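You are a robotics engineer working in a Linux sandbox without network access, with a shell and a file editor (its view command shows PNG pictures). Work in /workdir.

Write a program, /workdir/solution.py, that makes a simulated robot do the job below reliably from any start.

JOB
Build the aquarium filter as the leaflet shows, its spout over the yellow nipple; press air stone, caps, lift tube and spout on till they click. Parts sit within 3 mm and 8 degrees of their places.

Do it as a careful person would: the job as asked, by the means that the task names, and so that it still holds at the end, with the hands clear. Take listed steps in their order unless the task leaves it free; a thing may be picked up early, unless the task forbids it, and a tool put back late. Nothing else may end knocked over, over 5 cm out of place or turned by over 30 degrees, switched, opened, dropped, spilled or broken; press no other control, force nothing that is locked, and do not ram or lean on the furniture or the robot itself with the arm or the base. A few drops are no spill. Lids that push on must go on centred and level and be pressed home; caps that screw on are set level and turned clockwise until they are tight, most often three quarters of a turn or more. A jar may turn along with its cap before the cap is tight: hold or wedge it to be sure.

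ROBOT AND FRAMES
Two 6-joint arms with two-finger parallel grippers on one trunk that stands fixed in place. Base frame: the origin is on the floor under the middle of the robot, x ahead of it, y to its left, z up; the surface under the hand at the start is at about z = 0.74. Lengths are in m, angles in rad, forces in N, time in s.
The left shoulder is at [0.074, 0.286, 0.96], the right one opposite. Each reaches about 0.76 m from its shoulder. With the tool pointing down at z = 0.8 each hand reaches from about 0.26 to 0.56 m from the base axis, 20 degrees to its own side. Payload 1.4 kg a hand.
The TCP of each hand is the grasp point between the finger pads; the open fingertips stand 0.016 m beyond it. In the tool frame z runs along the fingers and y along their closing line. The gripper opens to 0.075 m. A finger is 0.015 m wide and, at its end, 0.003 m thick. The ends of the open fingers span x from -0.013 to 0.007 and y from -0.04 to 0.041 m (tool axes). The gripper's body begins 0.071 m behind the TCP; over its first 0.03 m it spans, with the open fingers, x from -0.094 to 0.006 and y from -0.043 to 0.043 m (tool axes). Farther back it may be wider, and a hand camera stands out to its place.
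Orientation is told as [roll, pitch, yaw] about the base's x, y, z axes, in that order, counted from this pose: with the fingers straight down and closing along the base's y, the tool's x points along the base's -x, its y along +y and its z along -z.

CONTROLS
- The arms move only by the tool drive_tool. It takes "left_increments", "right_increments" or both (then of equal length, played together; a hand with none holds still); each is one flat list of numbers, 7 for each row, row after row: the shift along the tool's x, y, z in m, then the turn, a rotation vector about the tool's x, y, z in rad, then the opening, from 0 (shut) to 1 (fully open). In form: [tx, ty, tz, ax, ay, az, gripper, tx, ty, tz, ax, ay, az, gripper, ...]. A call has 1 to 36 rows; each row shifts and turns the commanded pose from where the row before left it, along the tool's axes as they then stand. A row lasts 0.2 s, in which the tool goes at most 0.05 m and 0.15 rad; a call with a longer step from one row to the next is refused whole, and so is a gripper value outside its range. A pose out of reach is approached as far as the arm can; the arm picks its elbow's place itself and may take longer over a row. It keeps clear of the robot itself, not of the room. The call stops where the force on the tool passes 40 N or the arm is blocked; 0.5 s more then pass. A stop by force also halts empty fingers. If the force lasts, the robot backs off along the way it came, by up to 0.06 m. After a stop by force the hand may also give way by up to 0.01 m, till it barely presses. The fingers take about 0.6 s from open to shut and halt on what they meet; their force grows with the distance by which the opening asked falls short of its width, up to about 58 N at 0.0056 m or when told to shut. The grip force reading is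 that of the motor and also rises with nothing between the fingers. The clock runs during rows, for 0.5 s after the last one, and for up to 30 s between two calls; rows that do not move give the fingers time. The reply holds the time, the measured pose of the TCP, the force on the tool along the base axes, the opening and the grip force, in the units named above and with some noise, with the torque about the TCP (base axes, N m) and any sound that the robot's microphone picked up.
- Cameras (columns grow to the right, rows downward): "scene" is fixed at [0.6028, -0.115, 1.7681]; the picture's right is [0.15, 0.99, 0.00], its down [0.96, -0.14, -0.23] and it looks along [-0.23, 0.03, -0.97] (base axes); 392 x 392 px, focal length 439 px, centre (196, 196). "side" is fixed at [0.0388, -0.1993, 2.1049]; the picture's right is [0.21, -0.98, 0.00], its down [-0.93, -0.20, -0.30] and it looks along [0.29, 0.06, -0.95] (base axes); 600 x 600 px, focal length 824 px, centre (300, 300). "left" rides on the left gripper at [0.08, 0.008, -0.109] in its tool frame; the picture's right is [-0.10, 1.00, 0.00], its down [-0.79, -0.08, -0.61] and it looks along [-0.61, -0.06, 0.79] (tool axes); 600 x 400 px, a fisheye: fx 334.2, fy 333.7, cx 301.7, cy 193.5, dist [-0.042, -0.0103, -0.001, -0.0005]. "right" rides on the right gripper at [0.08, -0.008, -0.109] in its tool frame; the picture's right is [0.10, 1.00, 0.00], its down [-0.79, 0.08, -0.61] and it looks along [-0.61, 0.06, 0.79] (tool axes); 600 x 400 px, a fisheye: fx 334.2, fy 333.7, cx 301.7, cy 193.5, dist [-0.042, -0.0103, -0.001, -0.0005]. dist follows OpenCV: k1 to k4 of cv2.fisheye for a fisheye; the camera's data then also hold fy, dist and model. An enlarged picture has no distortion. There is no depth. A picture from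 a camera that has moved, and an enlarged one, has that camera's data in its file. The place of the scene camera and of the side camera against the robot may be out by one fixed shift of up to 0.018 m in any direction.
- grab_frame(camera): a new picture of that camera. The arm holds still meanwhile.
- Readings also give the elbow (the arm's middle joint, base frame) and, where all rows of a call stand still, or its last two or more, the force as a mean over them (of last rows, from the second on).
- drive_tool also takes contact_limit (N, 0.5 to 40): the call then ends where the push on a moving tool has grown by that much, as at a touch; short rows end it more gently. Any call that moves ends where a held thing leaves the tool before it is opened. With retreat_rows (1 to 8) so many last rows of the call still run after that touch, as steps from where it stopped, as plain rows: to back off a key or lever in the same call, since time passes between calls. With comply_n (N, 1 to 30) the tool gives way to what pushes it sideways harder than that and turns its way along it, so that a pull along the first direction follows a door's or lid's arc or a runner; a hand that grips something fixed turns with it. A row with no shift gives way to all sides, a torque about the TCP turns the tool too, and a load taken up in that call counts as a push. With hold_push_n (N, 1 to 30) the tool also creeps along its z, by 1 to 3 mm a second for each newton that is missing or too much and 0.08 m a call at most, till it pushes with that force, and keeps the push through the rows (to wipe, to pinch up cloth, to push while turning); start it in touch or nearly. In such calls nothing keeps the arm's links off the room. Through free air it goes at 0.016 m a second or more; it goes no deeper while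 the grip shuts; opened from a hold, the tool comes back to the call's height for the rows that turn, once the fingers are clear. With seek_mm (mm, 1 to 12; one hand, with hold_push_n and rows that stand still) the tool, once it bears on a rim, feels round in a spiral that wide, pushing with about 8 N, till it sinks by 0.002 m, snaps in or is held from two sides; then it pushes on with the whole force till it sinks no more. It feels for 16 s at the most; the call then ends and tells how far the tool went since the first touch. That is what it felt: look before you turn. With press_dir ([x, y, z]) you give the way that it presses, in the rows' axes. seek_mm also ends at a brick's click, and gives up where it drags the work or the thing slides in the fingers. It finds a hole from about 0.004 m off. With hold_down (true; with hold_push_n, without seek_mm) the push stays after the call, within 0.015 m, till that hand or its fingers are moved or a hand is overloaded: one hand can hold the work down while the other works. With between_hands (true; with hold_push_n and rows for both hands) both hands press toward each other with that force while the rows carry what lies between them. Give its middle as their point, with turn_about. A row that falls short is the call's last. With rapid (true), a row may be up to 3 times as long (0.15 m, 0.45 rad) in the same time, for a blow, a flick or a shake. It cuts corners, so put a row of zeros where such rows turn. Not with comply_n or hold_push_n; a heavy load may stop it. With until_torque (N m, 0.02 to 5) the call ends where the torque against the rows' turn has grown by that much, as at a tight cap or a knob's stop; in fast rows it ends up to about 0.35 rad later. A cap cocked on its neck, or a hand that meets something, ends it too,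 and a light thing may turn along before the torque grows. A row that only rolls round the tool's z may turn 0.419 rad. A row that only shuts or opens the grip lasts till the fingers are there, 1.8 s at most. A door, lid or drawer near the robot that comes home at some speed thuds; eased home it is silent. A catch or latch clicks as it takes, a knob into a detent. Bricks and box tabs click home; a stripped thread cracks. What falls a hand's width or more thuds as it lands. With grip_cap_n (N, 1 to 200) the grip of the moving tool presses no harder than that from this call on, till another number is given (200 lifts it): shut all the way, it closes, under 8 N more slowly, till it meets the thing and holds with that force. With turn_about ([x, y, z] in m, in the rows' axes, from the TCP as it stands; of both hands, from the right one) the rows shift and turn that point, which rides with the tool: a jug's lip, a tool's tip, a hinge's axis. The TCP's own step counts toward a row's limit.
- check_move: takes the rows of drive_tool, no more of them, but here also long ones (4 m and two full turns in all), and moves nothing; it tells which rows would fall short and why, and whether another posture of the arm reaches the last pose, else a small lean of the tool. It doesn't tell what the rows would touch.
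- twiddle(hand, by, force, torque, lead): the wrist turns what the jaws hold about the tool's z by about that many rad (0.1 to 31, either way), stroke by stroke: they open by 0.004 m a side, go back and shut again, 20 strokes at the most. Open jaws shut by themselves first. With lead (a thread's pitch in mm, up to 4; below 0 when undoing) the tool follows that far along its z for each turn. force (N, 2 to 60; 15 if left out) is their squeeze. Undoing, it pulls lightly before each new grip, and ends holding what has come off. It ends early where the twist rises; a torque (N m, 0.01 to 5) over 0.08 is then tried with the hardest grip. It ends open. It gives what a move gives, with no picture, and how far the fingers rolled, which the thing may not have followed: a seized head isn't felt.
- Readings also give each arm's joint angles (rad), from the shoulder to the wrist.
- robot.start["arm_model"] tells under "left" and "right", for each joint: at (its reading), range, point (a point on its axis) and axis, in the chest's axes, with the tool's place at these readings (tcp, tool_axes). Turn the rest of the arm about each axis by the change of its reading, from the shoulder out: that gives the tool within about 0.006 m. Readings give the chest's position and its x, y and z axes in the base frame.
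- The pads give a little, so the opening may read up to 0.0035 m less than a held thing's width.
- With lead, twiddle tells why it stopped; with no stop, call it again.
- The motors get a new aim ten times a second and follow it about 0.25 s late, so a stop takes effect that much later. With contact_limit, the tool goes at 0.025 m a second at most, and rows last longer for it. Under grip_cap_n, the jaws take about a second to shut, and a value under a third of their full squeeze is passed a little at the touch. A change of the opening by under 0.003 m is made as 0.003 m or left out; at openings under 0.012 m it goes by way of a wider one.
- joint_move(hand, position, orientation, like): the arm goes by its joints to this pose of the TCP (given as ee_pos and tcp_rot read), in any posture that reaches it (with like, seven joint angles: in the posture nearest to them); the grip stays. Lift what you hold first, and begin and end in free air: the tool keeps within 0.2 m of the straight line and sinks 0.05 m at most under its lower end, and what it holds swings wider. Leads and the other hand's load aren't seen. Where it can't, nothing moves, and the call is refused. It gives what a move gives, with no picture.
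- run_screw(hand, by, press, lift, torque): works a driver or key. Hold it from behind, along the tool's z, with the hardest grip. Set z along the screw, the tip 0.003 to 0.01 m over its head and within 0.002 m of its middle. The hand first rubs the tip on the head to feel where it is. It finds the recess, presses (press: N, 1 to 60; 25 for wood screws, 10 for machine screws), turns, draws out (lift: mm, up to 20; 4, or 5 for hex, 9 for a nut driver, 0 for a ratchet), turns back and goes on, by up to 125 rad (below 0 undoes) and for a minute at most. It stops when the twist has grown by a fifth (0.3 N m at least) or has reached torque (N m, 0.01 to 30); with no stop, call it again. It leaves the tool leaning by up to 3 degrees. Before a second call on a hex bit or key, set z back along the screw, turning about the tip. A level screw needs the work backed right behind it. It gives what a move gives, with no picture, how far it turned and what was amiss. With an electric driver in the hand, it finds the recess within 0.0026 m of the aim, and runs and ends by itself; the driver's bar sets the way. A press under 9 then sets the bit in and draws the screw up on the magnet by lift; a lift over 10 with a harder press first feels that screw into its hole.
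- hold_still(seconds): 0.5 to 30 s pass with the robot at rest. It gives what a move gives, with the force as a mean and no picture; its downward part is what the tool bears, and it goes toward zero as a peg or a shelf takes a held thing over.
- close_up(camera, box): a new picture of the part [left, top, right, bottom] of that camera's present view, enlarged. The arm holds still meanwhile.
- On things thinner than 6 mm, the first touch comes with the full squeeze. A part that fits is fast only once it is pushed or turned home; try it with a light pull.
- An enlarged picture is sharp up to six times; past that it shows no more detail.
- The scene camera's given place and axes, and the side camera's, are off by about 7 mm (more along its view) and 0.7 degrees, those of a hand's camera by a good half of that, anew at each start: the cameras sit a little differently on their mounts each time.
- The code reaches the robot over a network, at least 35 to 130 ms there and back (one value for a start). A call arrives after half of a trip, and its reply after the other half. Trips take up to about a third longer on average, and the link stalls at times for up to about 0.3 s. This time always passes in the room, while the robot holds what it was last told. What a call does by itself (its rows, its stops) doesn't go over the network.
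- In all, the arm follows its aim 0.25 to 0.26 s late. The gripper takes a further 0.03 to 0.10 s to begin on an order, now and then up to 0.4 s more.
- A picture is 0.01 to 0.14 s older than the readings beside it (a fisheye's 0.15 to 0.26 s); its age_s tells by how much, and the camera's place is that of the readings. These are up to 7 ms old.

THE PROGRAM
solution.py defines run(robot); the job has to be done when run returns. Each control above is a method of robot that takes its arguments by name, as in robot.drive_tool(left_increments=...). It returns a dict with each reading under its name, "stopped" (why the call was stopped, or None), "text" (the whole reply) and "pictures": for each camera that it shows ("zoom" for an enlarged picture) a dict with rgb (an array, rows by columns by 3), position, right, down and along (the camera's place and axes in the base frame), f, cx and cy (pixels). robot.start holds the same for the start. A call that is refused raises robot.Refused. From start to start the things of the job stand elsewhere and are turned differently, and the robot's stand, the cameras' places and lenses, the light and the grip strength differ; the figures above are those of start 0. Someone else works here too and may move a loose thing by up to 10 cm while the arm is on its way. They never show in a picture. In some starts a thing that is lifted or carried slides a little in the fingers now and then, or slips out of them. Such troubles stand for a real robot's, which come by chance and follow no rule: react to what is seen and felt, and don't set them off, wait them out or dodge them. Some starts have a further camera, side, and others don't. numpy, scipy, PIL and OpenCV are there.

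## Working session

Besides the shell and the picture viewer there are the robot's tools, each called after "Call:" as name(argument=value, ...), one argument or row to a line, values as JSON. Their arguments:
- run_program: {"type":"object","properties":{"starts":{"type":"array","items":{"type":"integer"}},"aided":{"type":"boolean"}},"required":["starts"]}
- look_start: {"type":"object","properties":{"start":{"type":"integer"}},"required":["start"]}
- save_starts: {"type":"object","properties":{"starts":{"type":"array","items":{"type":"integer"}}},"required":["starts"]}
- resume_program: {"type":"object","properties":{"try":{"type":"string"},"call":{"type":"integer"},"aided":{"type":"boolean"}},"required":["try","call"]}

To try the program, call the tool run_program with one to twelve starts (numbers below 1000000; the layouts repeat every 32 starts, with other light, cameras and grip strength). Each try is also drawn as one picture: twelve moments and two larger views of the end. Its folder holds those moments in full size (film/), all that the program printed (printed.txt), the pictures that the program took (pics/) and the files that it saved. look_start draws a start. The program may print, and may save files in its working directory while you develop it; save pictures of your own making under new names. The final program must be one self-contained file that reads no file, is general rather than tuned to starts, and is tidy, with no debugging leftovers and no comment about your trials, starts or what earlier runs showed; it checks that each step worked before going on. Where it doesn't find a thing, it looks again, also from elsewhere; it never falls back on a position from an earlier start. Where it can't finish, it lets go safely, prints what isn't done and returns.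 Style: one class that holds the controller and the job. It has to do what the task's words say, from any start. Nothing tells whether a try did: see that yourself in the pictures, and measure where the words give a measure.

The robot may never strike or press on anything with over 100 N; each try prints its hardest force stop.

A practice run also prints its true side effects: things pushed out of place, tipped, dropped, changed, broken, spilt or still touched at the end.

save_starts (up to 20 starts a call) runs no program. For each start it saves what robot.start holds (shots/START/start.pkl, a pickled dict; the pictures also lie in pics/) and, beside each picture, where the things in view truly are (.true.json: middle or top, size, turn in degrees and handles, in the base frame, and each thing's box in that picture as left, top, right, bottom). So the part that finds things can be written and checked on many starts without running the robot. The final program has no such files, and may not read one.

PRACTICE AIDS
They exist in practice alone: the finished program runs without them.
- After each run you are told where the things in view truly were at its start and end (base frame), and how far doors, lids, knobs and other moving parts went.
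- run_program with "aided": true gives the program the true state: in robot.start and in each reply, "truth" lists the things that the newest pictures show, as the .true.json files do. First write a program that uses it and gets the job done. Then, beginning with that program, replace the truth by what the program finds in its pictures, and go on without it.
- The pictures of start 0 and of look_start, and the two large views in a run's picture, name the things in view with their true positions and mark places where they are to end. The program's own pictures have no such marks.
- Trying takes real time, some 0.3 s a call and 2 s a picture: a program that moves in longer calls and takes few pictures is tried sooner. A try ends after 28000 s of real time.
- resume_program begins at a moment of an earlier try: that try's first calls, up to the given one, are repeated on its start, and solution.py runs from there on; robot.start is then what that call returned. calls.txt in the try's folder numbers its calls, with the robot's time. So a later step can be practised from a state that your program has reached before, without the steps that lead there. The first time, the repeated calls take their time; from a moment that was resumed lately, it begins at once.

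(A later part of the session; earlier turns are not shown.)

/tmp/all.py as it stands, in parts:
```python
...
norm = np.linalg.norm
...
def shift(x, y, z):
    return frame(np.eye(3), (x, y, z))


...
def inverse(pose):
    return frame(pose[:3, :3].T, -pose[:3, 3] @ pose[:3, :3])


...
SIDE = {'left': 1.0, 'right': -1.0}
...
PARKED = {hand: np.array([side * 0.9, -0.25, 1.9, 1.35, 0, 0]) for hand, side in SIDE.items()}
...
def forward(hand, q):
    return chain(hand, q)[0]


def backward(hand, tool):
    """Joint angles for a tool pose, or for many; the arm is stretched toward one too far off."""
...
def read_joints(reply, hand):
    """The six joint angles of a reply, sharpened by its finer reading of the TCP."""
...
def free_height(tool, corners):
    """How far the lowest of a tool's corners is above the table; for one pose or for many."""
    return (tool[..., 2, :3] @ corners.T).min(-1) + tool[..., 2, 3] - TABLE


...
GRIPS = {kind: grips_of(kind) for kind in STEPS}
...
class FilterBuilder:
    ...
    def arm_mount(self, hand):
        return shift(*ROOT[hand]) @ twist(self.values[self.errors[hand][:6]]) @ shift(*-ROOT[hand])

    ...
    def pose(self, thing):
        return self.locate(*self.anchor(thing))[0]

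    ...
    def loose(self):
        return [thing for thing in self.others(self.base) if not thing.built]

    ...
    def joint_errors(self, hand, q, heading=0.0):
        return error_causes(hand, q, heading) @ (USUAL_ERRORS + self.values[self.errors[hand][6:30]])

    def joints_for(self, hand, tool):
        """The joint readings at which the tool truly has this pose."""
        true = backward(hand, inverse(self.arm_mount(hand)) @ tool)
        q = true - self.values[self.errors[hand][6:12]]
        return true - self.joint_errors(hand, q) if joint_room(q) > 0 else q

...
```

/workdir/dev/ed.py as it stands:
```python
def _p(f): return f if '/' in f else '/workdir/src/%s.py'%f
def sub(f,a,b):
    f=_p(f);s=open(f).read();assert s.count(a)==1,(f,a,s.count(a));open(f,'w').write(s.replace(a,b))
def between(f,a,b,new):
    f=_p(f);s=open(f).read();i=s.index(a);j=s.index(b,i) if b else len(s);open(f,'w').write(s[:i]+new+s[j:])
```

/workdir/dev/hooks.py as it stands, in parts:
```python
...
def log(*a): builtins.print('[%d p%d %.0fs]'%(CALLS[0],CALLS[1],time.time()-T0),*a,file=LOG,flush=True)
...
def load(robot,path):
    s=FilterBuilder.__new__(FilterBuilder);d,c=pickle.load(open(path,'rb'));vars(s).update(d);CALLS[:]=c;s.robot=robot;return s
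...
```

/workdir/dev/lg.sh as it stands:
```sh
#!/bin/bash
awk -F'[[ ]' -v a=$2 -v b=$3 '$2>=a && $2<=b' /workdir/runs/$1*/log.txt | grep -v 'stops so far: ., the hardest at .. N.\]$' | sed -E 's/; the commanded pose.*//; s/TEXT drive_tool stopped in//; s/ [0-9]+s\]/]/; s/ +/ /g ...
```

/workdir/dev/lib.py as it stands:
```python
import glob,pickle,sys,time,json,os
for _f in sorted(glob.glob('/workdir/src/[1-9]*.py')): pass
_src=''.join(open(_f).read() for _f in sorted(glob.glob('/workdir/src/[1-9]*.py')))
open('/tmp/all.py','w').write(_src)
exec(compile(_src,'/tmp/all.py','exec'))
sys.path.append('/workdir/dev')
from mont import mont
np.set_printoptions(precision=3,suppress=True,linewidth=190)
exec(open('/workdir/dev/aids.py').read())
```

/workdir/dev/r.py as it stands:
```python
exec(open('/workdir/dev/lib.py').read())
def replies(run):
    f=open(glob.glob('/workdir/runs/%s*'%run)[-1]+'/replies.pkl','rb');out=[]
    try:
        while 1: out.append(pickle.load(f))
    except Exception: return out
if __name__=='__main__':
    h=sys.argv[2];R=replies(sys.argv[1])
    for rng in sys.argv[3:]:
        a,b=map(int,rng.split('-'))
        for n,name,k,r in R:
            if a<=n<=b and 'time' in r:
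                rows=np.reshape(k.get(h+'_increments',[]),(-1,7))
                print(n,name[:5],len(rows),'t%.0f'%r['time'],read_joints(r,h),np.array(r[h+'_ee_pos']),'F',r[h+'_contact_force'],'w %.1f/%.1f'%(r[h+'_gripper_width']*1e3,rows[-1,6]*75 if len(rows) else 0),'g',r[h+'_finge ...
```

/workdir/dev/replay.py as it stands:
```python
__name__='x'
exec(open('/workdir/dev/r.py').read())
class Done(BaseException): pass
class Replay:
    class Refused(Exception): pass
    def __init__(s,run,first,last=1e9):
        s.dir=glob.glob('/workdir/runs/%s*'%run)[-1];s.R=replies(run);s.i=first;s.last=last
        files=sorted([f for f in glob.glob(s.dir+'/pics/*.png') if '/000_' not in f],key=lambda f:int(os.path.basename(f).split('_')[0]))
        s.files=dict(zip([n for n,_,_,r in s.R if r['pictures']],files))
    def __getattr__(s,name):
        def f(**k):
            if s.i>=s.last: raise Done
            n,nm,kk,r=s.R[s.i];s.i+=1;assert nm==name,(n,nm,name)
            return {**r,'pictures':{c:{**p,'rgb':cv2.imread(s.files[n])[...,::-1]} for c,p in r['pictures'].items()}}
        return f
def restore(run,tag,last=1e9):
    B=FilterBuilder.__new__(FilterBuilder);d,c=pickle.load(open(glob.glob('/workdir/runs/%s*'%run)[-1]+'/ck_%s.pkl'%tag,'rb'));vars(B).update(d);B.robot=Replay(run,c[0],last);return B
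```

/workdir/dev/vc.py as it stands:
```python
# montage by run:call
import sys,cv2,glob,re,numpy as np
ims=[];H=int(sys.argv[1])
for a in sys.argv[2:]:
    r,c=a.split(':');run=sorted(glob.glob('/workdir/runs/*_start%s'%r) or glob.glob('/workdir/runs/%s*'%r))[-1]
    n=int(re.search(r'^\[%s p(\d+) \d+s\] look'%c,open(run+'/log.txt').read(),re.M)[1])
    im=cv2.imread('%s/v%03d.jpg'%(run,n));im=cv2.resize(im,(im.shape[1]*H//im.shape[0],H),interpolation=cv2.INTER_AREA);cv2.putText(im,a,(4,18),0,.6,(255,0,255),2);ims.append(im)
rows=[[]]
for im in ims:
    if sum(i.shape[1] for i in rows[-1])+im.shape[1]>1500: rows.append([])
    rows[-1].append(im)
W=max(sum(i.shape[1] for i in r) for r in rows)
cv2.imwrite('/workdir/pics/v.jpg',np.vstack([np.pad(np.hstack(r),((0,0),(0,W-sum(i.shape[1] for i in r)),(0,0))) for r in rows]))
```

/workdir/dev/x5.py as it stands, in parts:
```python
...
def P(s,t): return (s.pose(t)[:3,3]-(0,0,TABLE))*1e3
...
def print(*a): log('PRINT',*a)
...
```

View /workdir/pics/v.jpg

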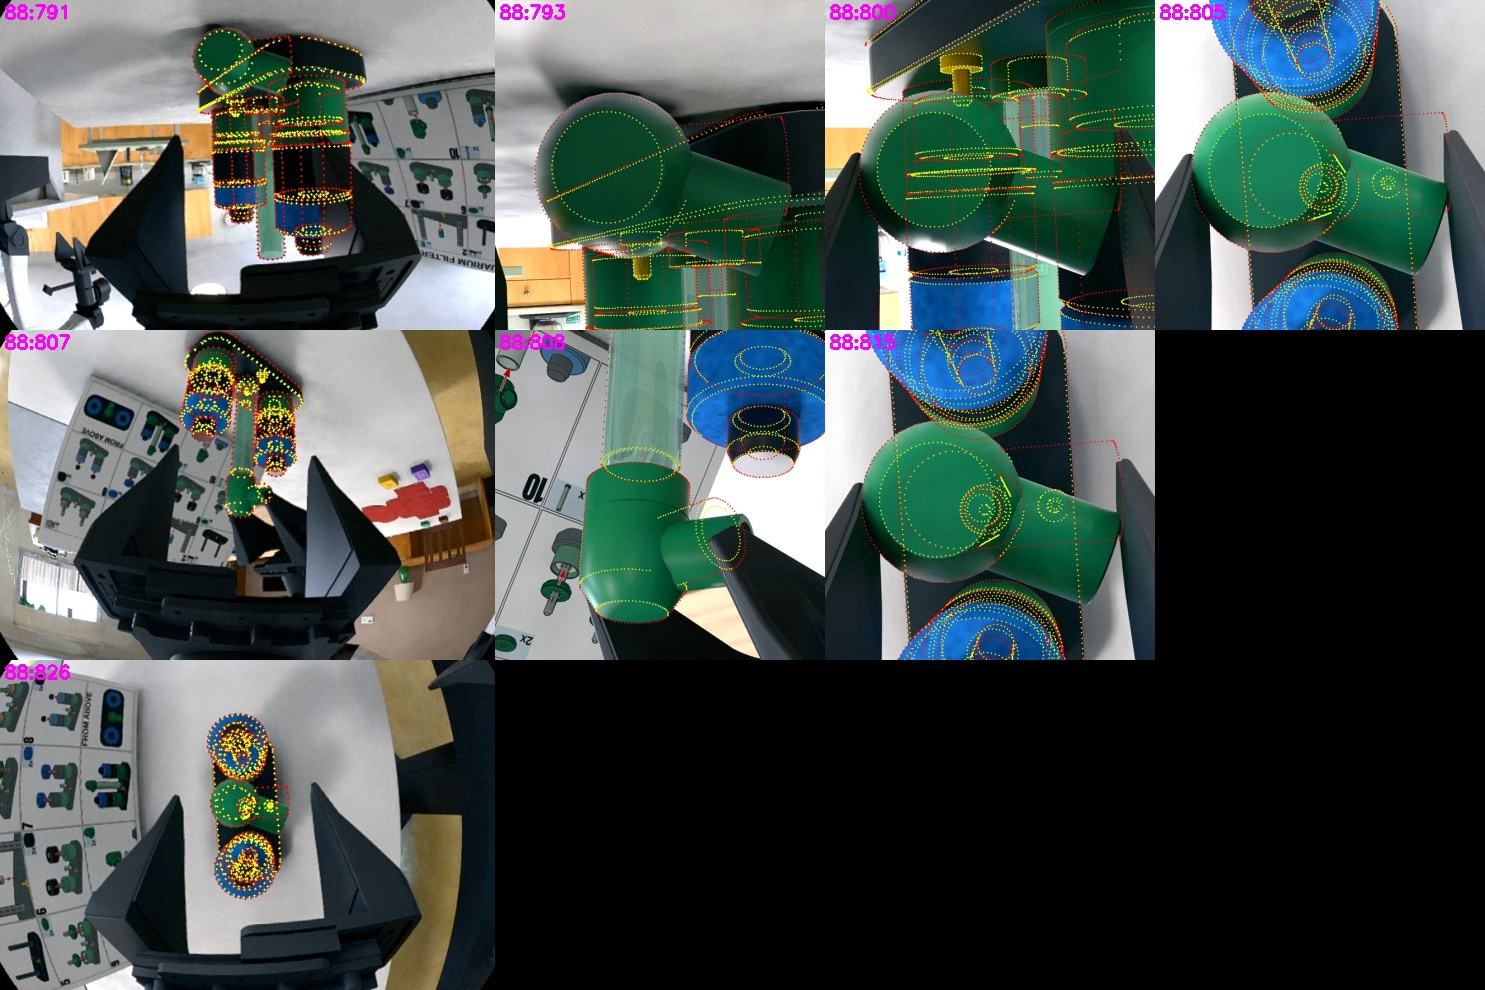

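```bash
cd /workdir; dev/lg.sh 026_start78 172 224 170 | grep -v -E "settle|STOCK"; dev/lg.sh 026_start78 536 625 170 | grep -v -E "settle"; python3 dev/vc.py 330 78:188 78:190 78:192 78:195 78:223 78:552
```

```text
[178 p69] lean 3 [ -1.4 60.6 127.6] F [ 0.6 -0.2 1.1] clicks 0
[179 p69] lean 0 [ -1.3 60.9 127.2] F [-1.8 1.1 0.4] clicks 0
[179 p69] lower ring [ -0.9 60.4 140.2] -> [ -1.3 60.9 127.2] tilt [ 0.5 -0.4] over 101.2 True
[180 p70] look left [0.8 0.4 0.8] *ring:0.67/69%/0
[184 p70] lower ring [ -0.5 61.4 128. ] -> [-0.3 60.6 61.1] tilt [ 0.1 -0.2] over 35.1 True
[185 p70] lean 0 [-0. 61. 61.4] F [-0.7 0.2 0. ] clicks 0
[188 p71] look left [-0.3 -0.4 -1. ] base:0.61/58%/2
[190 p72] look left [0.2 0.2 0.2] base:0.61/72%/9
[192 p73] look left [ 0.3 -0.2 0.9] base:0.54/43%/2
[192 p73] INSPECT ring 1 [-0. 60. 26.] False
[192 p73] TAMP ring 1
[195 p74] look right [0.1 0.8 0.6] +ring:0.04/100%/559
[195 p74] PRINT Trying again: the base is not where it was.
[221 p97] TAMP ring 1
[223 p98] look right [ 0.3 -0.3 0.2] +ring:0.04/100%/794
[223 p98] PRINT Trying again: the base is not where it was.
[537 p331] STOCK done; missing [] base[ 518. -113. 1.] spout[ 529. -422. 16.] lift tube[520. 38. 17.] cap[ 765. -417. 0.] blue sponge[614. 81. -0.] blue sponge[ 558. -306
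[537 p331] TAMP ring 1
[539 p332] look left [-0. -0.2 1.4] base:0.72/50%/22 +ring:0.15/100%/1014
[548 p333] look left [ 0.5 -0.3 -0.5] base:0.70/65%/19
[550 p334] look left [-0.3 0.3 -0.3] base:0.66/47%/6 lid:0.47/52%/4
[552 p335] look left [ 0.3 -0.2 0.3] base:0.60/71%/9
[552 p335] PRINT Trying again: the ring is not on the base.
[556 p335] STOCK (False,) {}
[610 p372] STOCK done; missing ['ring'] base[ 518. -112. 1.] spout[ 529. -422. 16.] lift tube[520. 38. 17.] cap[ 765. -417. 0.] blue sponge[614. 81. -0.] blue sponge[ 558
[611 p373] look left [0.1 0.4 0.3] 
[613 p374] look left [-0.5 -0.2 -0.2] base:0.66/52%/4 lid:0.45/62%/4
[613 p374] INSPECT ring 1 [-0.1 59.7 25.3] True
[613 p374] CHECKPOINT ring-1
[613 p374] PLAN ring -1 [ 617.4 -216.4 0. ] cost 1.9 right seat tilts [29.9 30. ] fall 0.036000000000000004 w 46.0 22.0s
[616 p375] look right [ 0.9 -0.3 1.2] +cup:0.60/33%/25
[618 p376] look right [ 0.5 -0. -0.3] ring:0.74/100%/7
[621 p376] grasp ring right w 45.2
[623 p377] look right [-0.8 0. -0.4] *ring:0.68/54%/0
[625 p378] look right [ 0.3 -0.1 0.3] base:0.61/60%/3 +cup:0.47/75%/18 *ring:0.71/67%/1
```

View /workdir/pics/v.jpg

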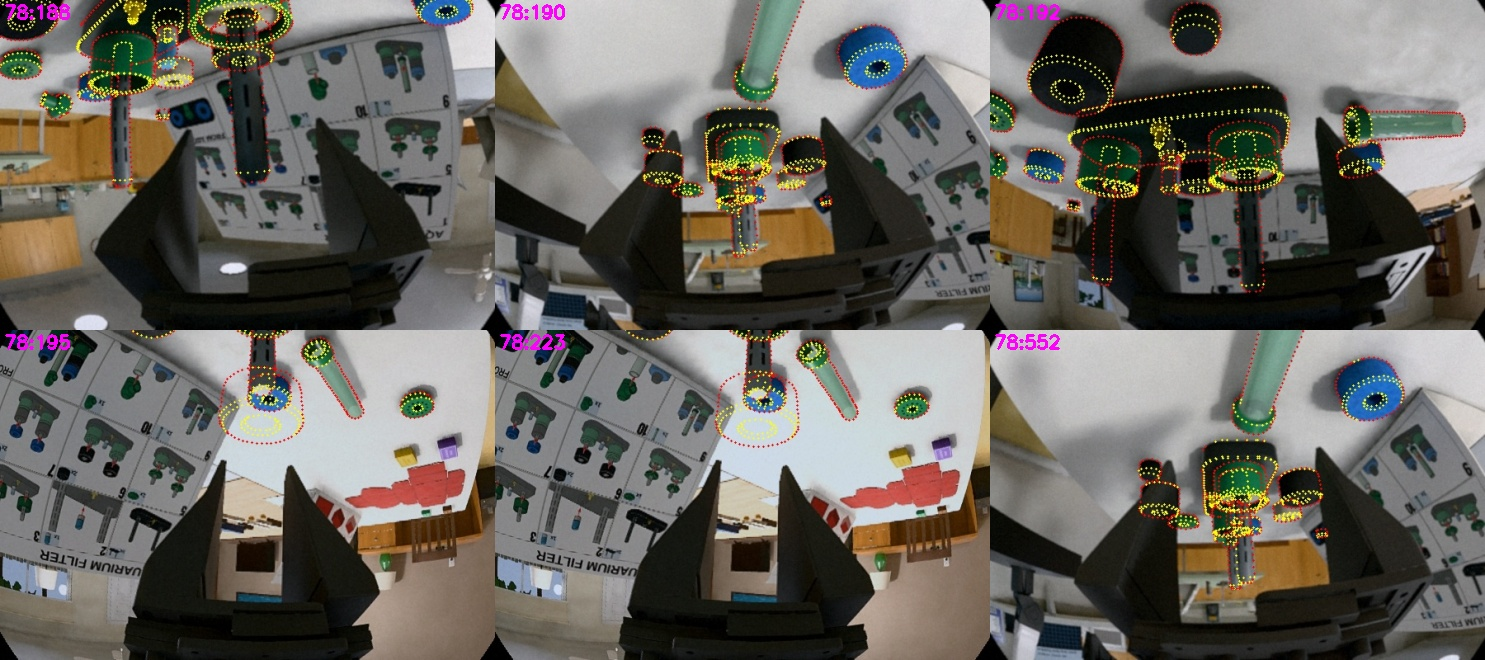

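```bash
cd /workdir; for a in "79 579 580" "82 441 442" "88 623 624" "83 86 93" "86 520 528"; do set -- $a; dev/lg.sh 026_start$1 $2 $3 230; echo; done; python3 dev/vc.py 330 79:580 82:442 88:624 83:92 83:93 86:527 86:528
```

```text
[580 p196] look left [-0. 0. 0.] +cap:0.30/68%/430 *lift:0.52/40%/3
[580 p196] PRINT Trying again: the base is not where it was.

[442 p146] look left [ 0.1 0.3 -0.3] base:0.24/36%/1483 +blac:0.25/93%/1849 +blue:0.26/71%/2709 spou:0.09/78%/186 blue:0.24/88%/918 lift:0.13/33%/322 +cup:0.21/58%/603 cap:0.04/100%/75 +lid:0.08/34%/367 +air :0.47/47%/533
[442 p146] PRINT Trying again: the base is not where it was.

[624 p241] look left [ 0. 0. -0.] +cap:0.32/65%/351 *lift:0.49/40%/6
[624 p241] PRINT Trying again: the base is not where it was.

[86 p45] look right [ 0.1 -0.1 0.4] base:0.74/24%/9 *air :0.63/58%/2
[88 p46] look left [-0.1 0. -0. ] base:0.60/92%/7 ring:0.44/68%/2 *air :0.82/47%/6
[89 p47] look left [0.2 0.7 0.7] base:0.51/36%/25 ring:0.60/38%/1 lift:0.68/38%/3 *air :0.80/53%/214
[90 p47] settle tol 0.5 miss 0.5 in 1
[92 p47] lower air stone [-0. -0.3 44.2] -> [ 0.6 -0.4 35.1] tilt [-0.1 -0.4] over 0.1 True
[93 p48] look right [-0.3 0.1 -0. ] base:0.80/15%/4 *air :0.38/44%/20
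[93 p48] PRINT Trying again: the air stone is not seen in the hand.

[524 p183] settle tol 0.5 miss 0.3 in 5
[527 p183] lower cap [ 0.2 -59.7 142.4] -> [ -0.6 -59.9 130.7] tilt [ 0.3 -0.2] over 3.1 True
[528 p184] look right [ 2. -0.8 0.3] *cap:0.40/48%/0
[528 p184] PRINT Trying again: the cap is not seen in the hand.
Traceback (most recent call last):
  File "/workdir/dev/vc.py", line 6, in <module>
    n=int(re.search(r'^\[%s p(\d+) \d+s\] look'%c,open(run+'/log.txt').read(),re.M)[1])
          ~~~~~~~~~~~~~~~~~~~~~~~~~~~~~~~~~~~~~~~~~~~~~~~~~~~~~~~~~~~~~~~~~~~~~~~~~^^^
TypeError: 'NoneType' object is not subscriptable
```

View /workdir/pics/v.jpg

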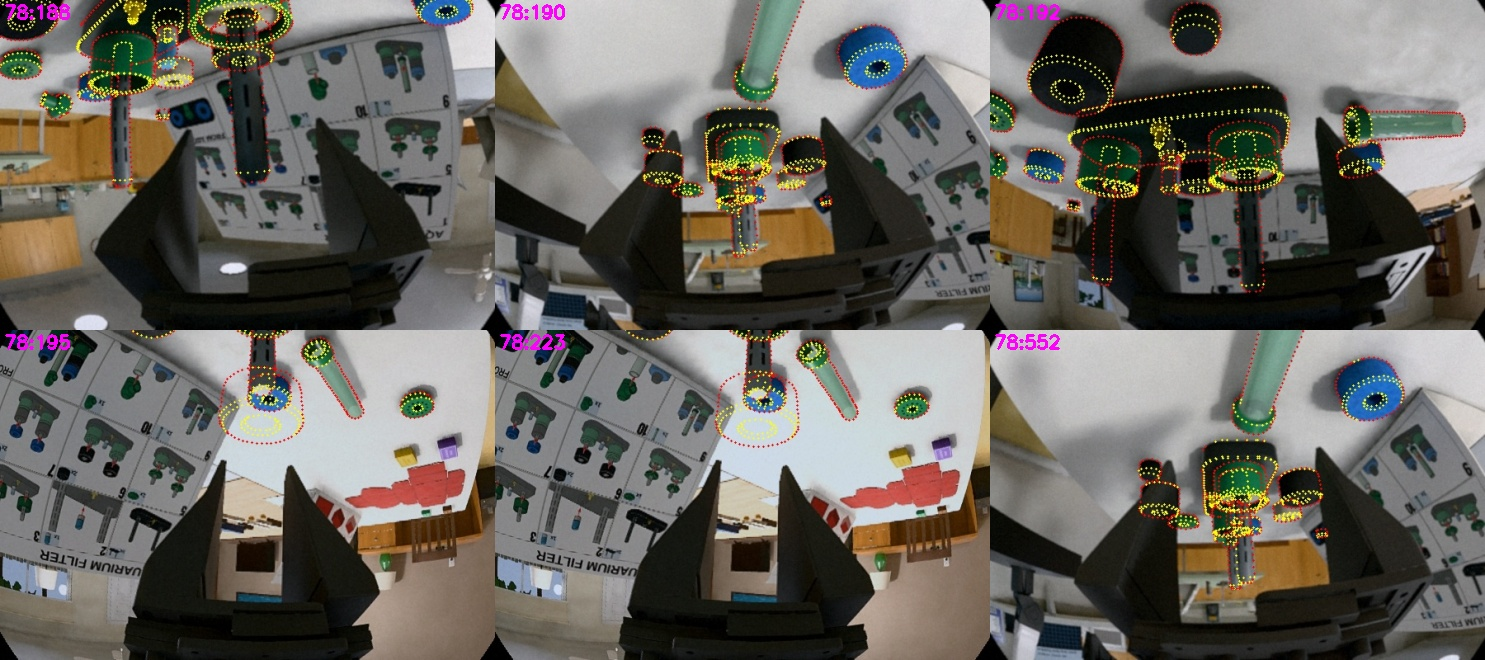

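```bash
cd /workdir; python3 dev/vc.py 330 79:580 82:442 88:624 83:89 83:93 86:528 88:582 88:701; dev/lg.sh 026_start82 432 441 150;  python3 dev/r.py 026_start82 left 438-441
```

```text
[433 p144] settle tol 0.5 miss 0.9 in 10
[435 p144] lower blue sponge [ -0.6 59.9 143.5] -> [ 0.6 59.4 134.5] tilt [-0.2 -0. ] over 33.5 True
[436 p145] look left [-0.5 -0.5 0.8] *blue:0.70/84%/14
[436 p145] lower blue sponge [ -1.1 58.6 135.9] -> [ -1.1 58.6 135.9] tilt [ 0.8 -0.2] over 34.9 True
[437 p145] row 1 (left hand): the held thing left the tool
[439 p145] lean 0 [ 1.2 59.3 136. ] F [ 0. -0.1 -1.5] clicks 0
438 joint 0 t697 [-0.694  0.787  1.035  0.756  0.093  0.089] [ 0.476 -0.061  0.917] F [-0.2, 0.4, -0.9] w 52.0/0.0 g 0.0 
439 joint 0 t698 [-0.694  0.787  1.035  0.756  0.093  0.089] [ 0.476 -0.061  0.917] F [0.0, -0.1, -1.5] w 52.0/0.0 g 0.3 
440 drive 4 t699 [-0.694  0.787  1.035  0.756  0.093  0.089] [ 0.476 -0.061  0.917] F [-0.4, 0.1, -0.7] w 74.1/74.0 g 0.0 
441 drive 7 t702 [-0.68   0.874  0.648  0.995  0.094  0.098] [ 0.495 -0.067  0.981] F [-6.6, 4.3, -3.2] w 74.1/74.0 g 0.0 Traceback (most recent call last):
  File "/workdir/dev/vc.py", line 6, in <module>
    n=int(re.search(r'^\[%s p(\d+) \d+s\] look'%c,open(run+'/log.txt').read(),re.M)[1])
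          ~~~~~~~~~~~~~~~~~~~~~~~~~~~~~~~~~~~~~~~~~~~~~~~~~~~~~~~~~~~~~~~~~~~~~~~~~^^^
TypeError: 'NoneType' object is not subscriptable
```

View /workdir/pics/v.jpg

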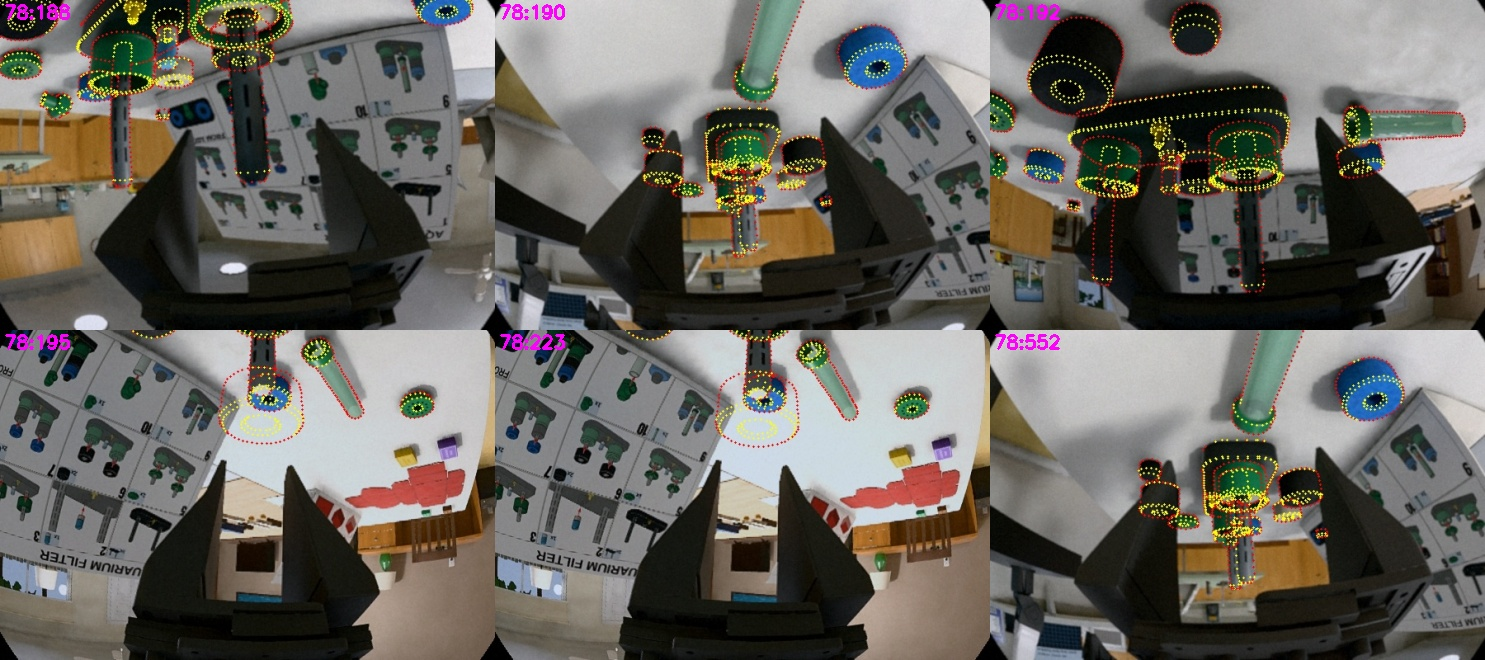

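```bash
cd /workdir; python3 - <<'E'
exec(open('/workdir/dev/ed.py').read())
between('/workdir/dev/vc.py',"    n=int(re.search","    im=cv2.imread","    n=[int(p) for k,p in re.findall(r'^\\[(\\d+) p(\\d+) \\d+s\\] look',open(run+'/log.txt').read(),re.M) if int(k)<=int(c)][-1]\n")
E
rm pics/v.jpg; python3 dev/vc.py 330 79:580 82:442 88:624 83:89 83:93 86:528 88:582 88:701; dev/lg.sh 026_start88 572 582 150;  python3 dev/r.py 026_start88 left 578-582 696-701
```

```text
[572 p212] look left [0.6 0.5 0.3] 
[573 p212] settle tol 3.0 miss 1.2 in 1
[574 p213] look left [-0. -0.8 0.3] lift:0.65/57%/12
[575 p213] settle tol 2.0 miss 2.0 in 1
[577 p213] settle tol 1.0 miss 0.8 in 2
[578 p213] grasp lift tube left w 24.8
[579 p213] row 6 (left hand): the held thing left the tool
[582 p213] PRINT Trying again: the lift tube slipped out.
578 drive 4 t911 [ 0.112  0.995  1.516  1.149  0.307 -0.552] [0.356 0.261 0.764] F [-0.4, -0.8, 0.8] w 24.8/0.0 g 36.1 
579 drive 6 t913 [ 0.112  0.896  1.504  1.263  0.307 -0.552] [0.357 0.261 0.808] F [-0.2, -0.5, 0.2] w 0.0/0.0 g 30.8 stopped in row 6 (left hand): the held thing left the tool; 
580 joint 0 t914 [ 0.112  0.896  1.504  1.263  0.307 -0.552] [0.357 0.261 0.808] F [0.9, 0.5, -0.1] w 0.0/0.0 g 30.7 
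581 joint 0 t915 [ 0.112  0.896  1.504  1.263  0.307 -0.552] [0.357 0.261 0.808] F [0.7, 0.3, -0.5] w 0.0/0.0 g 31.0 
582 drive 3 t916 [ 0.112  0.893  1.511  1.257  0.307 -0.552] [0.357 0.261 0.807] F [4.9, 0.7, -0.9] w 0.0/0.0 g 30.9 
696 drive 4 t1097 [ 0.041  0.986  1.513  1.129  0.349 -0.639] [0.364 0.231 0.767] F [-4.3, 0.6, 1.1] w 43.2/43.0 g 0.0 
697 drive 4 t1099 [ 0.039  0.99   1.503  1.128  0.349 -0.637] [0.366 0.231 0.766] F [1.0, 0.1, 0.5] w 24.0/0.0 g 35.5 
698 drive 6 t1101 [ 0.042  0.89   1.493  1.237  0.349 -0.637] [0.367 0.232 0.809] F [0.5, -0.2, 0.1] w 0.0/0.0 g 39.8 stopped in row 6 (left hand): the held thing left the tool; 
699 joint 0 t1102 [ 0.042  0.89   1.493  1.237  0.348 -0.637] [0.367 0.232 0.809] F [0.8, 0.3, -0.1] w 0.0/0.0 g 40.8 
700 joint 0 t1103 [ 0.042  0.89   1.493  1.237  0.348 -0.637] [0.367 0.232 0.809] F [0.6, -0.6, 0.1] w 0.0/0.0 g 40.0 
701 drive 3 t1104 [ 0.039  0.891  1.492  1.241  0.349 -0.635] [0.366 0.231 0.81 ] F [3.1, 0.5, -2.0] w 0.0/0.0 g 40.0 
```

View /workdir/pics/v.jpg

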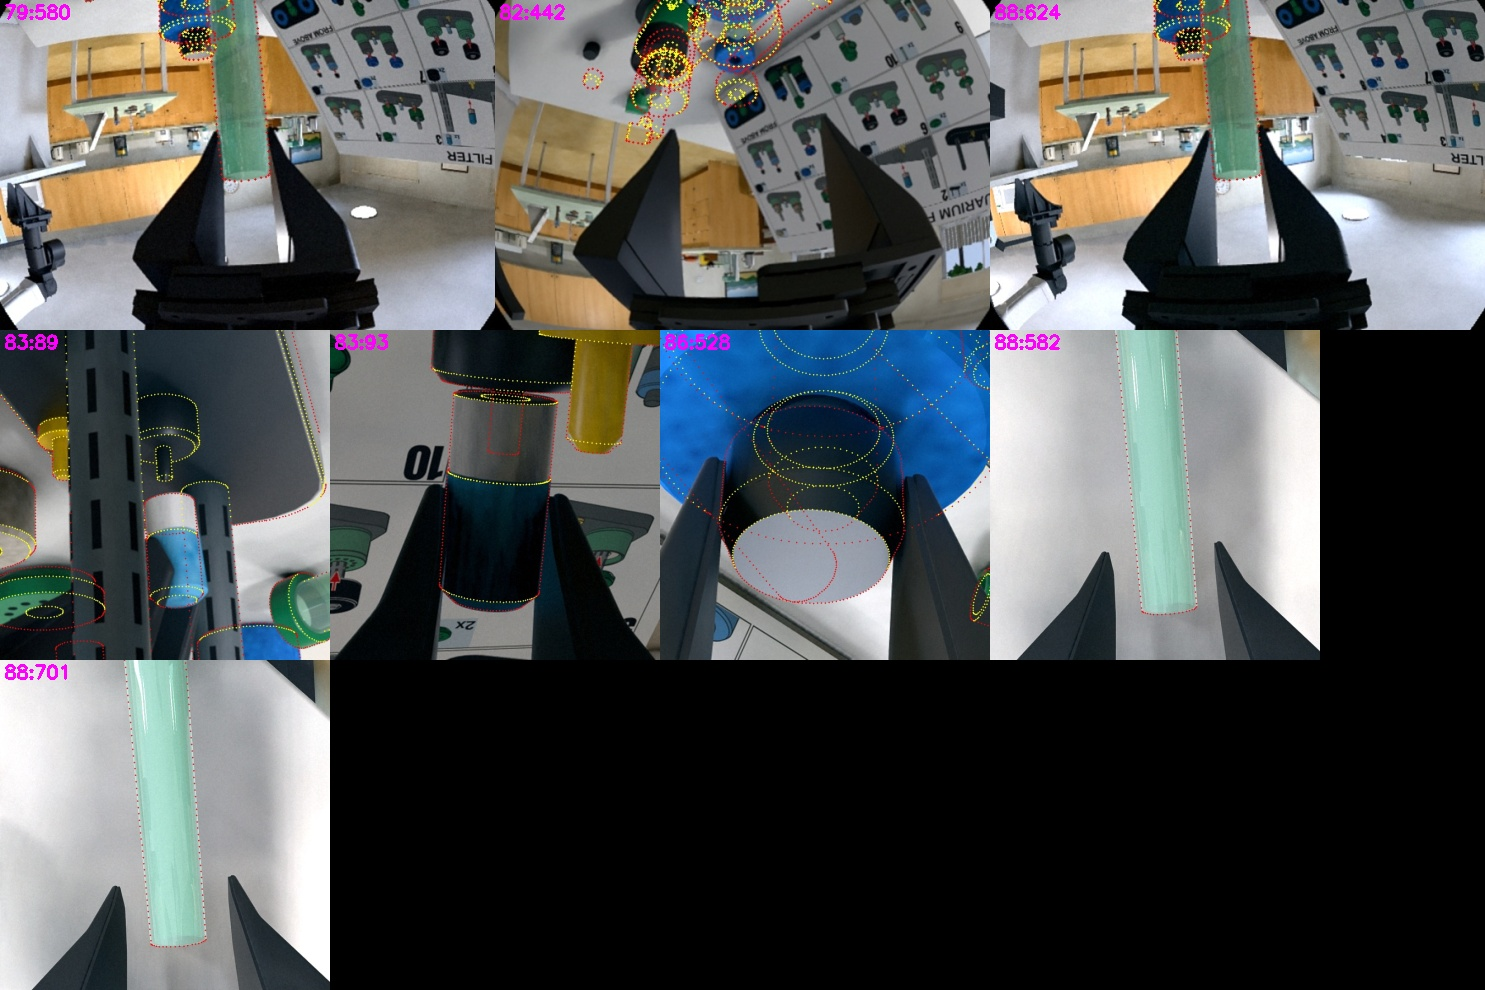

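```bash
cd /workdir; grep -B3 "slipped out" runs/02[36]*/log.txt | grep -E "left the tool" | cut -c1-110; cat > /tmp/a.py <<'E'
exec(open('/workdir/dev/replay.py').read())
B=restore('026_start78','cap-1');hand='right'
th=[t for t in B.loose() if t.kind=='cap'][0];P=B.pose(th);print(P[:3,3],(inverse(B.arm_mount(hand))@P)[:3,3],B.pose(B.base)[:3,3])
print(B.values[B.errors[hand]].reshape(-1,6))
L=[]
for g in GRIPS['cap']:
    for T in shift(-.004,0,.004)@P@g.poses:
        if free_height(T,g.corners)>.0012:
            T0=inverse(B.arm_mount(hand))@T;q=backward(hand,T0);L.append((norm(forward(hand,q)[:3,3]-T0[:3,3])-q[2]/100,q,q-B.joint_errors(hand,PARKED[hand]),B.joints_for(hand,T)))
for l in sorted(L,key=lambda l:l[0])[:3]: print(*l)
print(B.robot.R[0][3].keys())
st=pickle.load(open('/workdir/shots/14/start.pkl','rb'));print([(j['range']) for j in st['arm_model']['right']['joints']] if 'joints' in st['arm_model']['right'] else st['arm_model']['right'])
for run in sorted(glob.glob('/workdir/runs/026*')):
    r=os.path.basename(run);B=restore(r,'cap-1');print(r,*[ '%s minq2 %.2f %s'%(h[0],min(read_joints(x[3],h)[2] for x in B.robot.R[:B.robot.i] if 'left_ee_pos' in x[3]),B.values[B.errors[h][24:28]]) for h in SIDE])
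E
python3 /tmp/a.py | cut -c1-400
```

```text
runs/023_start77/log.txt-[138 p63 308s]    TEXT drive_tool stopped in row 5 (right hand): the held thing left 
runs/026_start83/log.txt-[292 p117 1002s]    TEXT drive_tool stopped in row 4 (right hand): the held thing lef
runs/026_start88/log.txt-[579 p213 1770s]    TEXT drive_tool stopped in row 6 (left hand): the held thing left
runs/026_start88/log.txt-[698 p283 2044s]    TEXT drive_tool stopped in row 6 (left hand): the held thing left
[ 0.765 -0.417  0.74 ] [ 0.78  -0.416  0.734] [ 0.518 -0.113  0.741]
[[-0.017 -0.001 -0.    -0.    -0.009 -0.   ]
 [-0.002 -0.004 -0.005 -0.015 -0.003 -0.045]
 [ 0.    -0.    -0.001 -0.001  0.001 -0.001]
 [-0.    -0.    -0.    -0.001  0.    -0.001]
 [-0.002 -0.009 -0.009 -0.003  0.    -0.   ]
 [-0.005 -0.003  0.002  0.004  0.008  0.001]]
-0.0064482436784568525 [-0.136  1.473  0.645  0.302  0.08  -3.054] [-0.133  1.471  0.646  0.315  0.083 -3.009] [-0.133  1.477  0.65   0.317  0.083 -3.009]
-0.005972108841554149 [-0.206  1.495  0.597  0.336 -0.141  2.98 ] [-0.204  1.493  0.599  0.349 -0.138  3.025] [-0.204  1.498  0.602  0.351 -0.138  3.025]
-0.001254201116101355 [-0.141  1.639  0.24   0.278  0.096  0.061] [-0.138  1.637  0.242  0.292  0.099  0.106] [-0.138  1.642  0.245  0.293  0.099  0.106]
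dict_keys(['stopped', 'text', 'time', 'left_ee_pos', 'left_tcp_rot', 'left_contact_force', 'left_ft_torque', 'left_gripper_width', 'left_finger_force', 'left_joint angles', 'left_elbow', 'right_ee_pos', 'right_tcp_rot', 'right_contact_force', 'right_ft_torque', 'right_gripper_width', 'right_finger_force', 'right_joint angles', 'right_elbow', 'chest position', 'chest axes', 'pictures', 'truth'])
{'at': [-0.85015, 0.05794, 0.0, 1.80415, 1.27112, 1.57394, -0.84753], 'range': [[-2.58309, 3.01942], [-1.53589, 2.05949], [0.0, 0.0], [0.03491, 3.05433], [-1.53589, 1.53589], [0.03491, 3.10669], [-2.05949, 2.05949]], 'point': [[0.06, -0.3, -0.0409], [0.0732, -0.315, 0.0], [0.0732, -0.315, 0.0], [0.0833, -0.3265, 0.2636], [0.2496, -0.5158, 0.2507], [0.276, -0.5459, 0.177], [0.2501, -0.5165, 0.1414]
026_start78 l minq2 0.69 [-0.007  0.008 -0.019  0.013] r minq2 0.84 [-0.002 -0.009 -0.009 -0.003]
026_start79 l minq2 0.46 [ 0.009  0.01   0.013 -0.033] r minq2 1.03 [0. 0. 0. 0.]
026_start82 l minq2 0.65 [-0.009 -0.003  0.208  0.034] r minq2 0.64 [-0.005  0.005  0.024 -0.003]
026_start83 l minq2 0.87 [ 0.005 -0.005 -0.023 -0.016] r minq2 1.03 [0. 0. 0. 0.]
026_start84 l minq2 0.93 [ 0.001  0.022 -0.08   0.006] r minq2 0.85 [ 0.002  0.015 -0.032  0.016]
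026_start85 l minq2 0.94 [ 0.004 -0.017 -0.01   0.003] r minq2 0.89 [ 0.027 -0.091  0.144 -0.012]
026_start86 l minq2 0.80 [ 0.    -0.014  0.019 -0.011] r minq2 1.01 [0. 0. 0. 0.]
026_start87 l minq2 0.90 [-0.006  0.012 -0.012 -0.018] r minq2 1.02 [0. 0. 0. 0.]
026_start88 l minq2 1.08 [0. 0. 0. 0.] r minq2 1.04 [0. 0. 0. 0.]
026_start89 l minq2 0.92 [ 0.001 -0.009 -0.014  0.002] r minq2 1.07 [0. 0. 0. 0.]
026_start90 l minq2 0.79 [-0.002 -0.117  0.238 -0.044] r minq2 0.49 [-0.003  0.04  -0.072  0.023]
026_start91 l minq2 0.74 [ 0.     0.025 -0.05   0.014] r minq2 0.91 [-0.016  0.024 -0.048  0.019]
```

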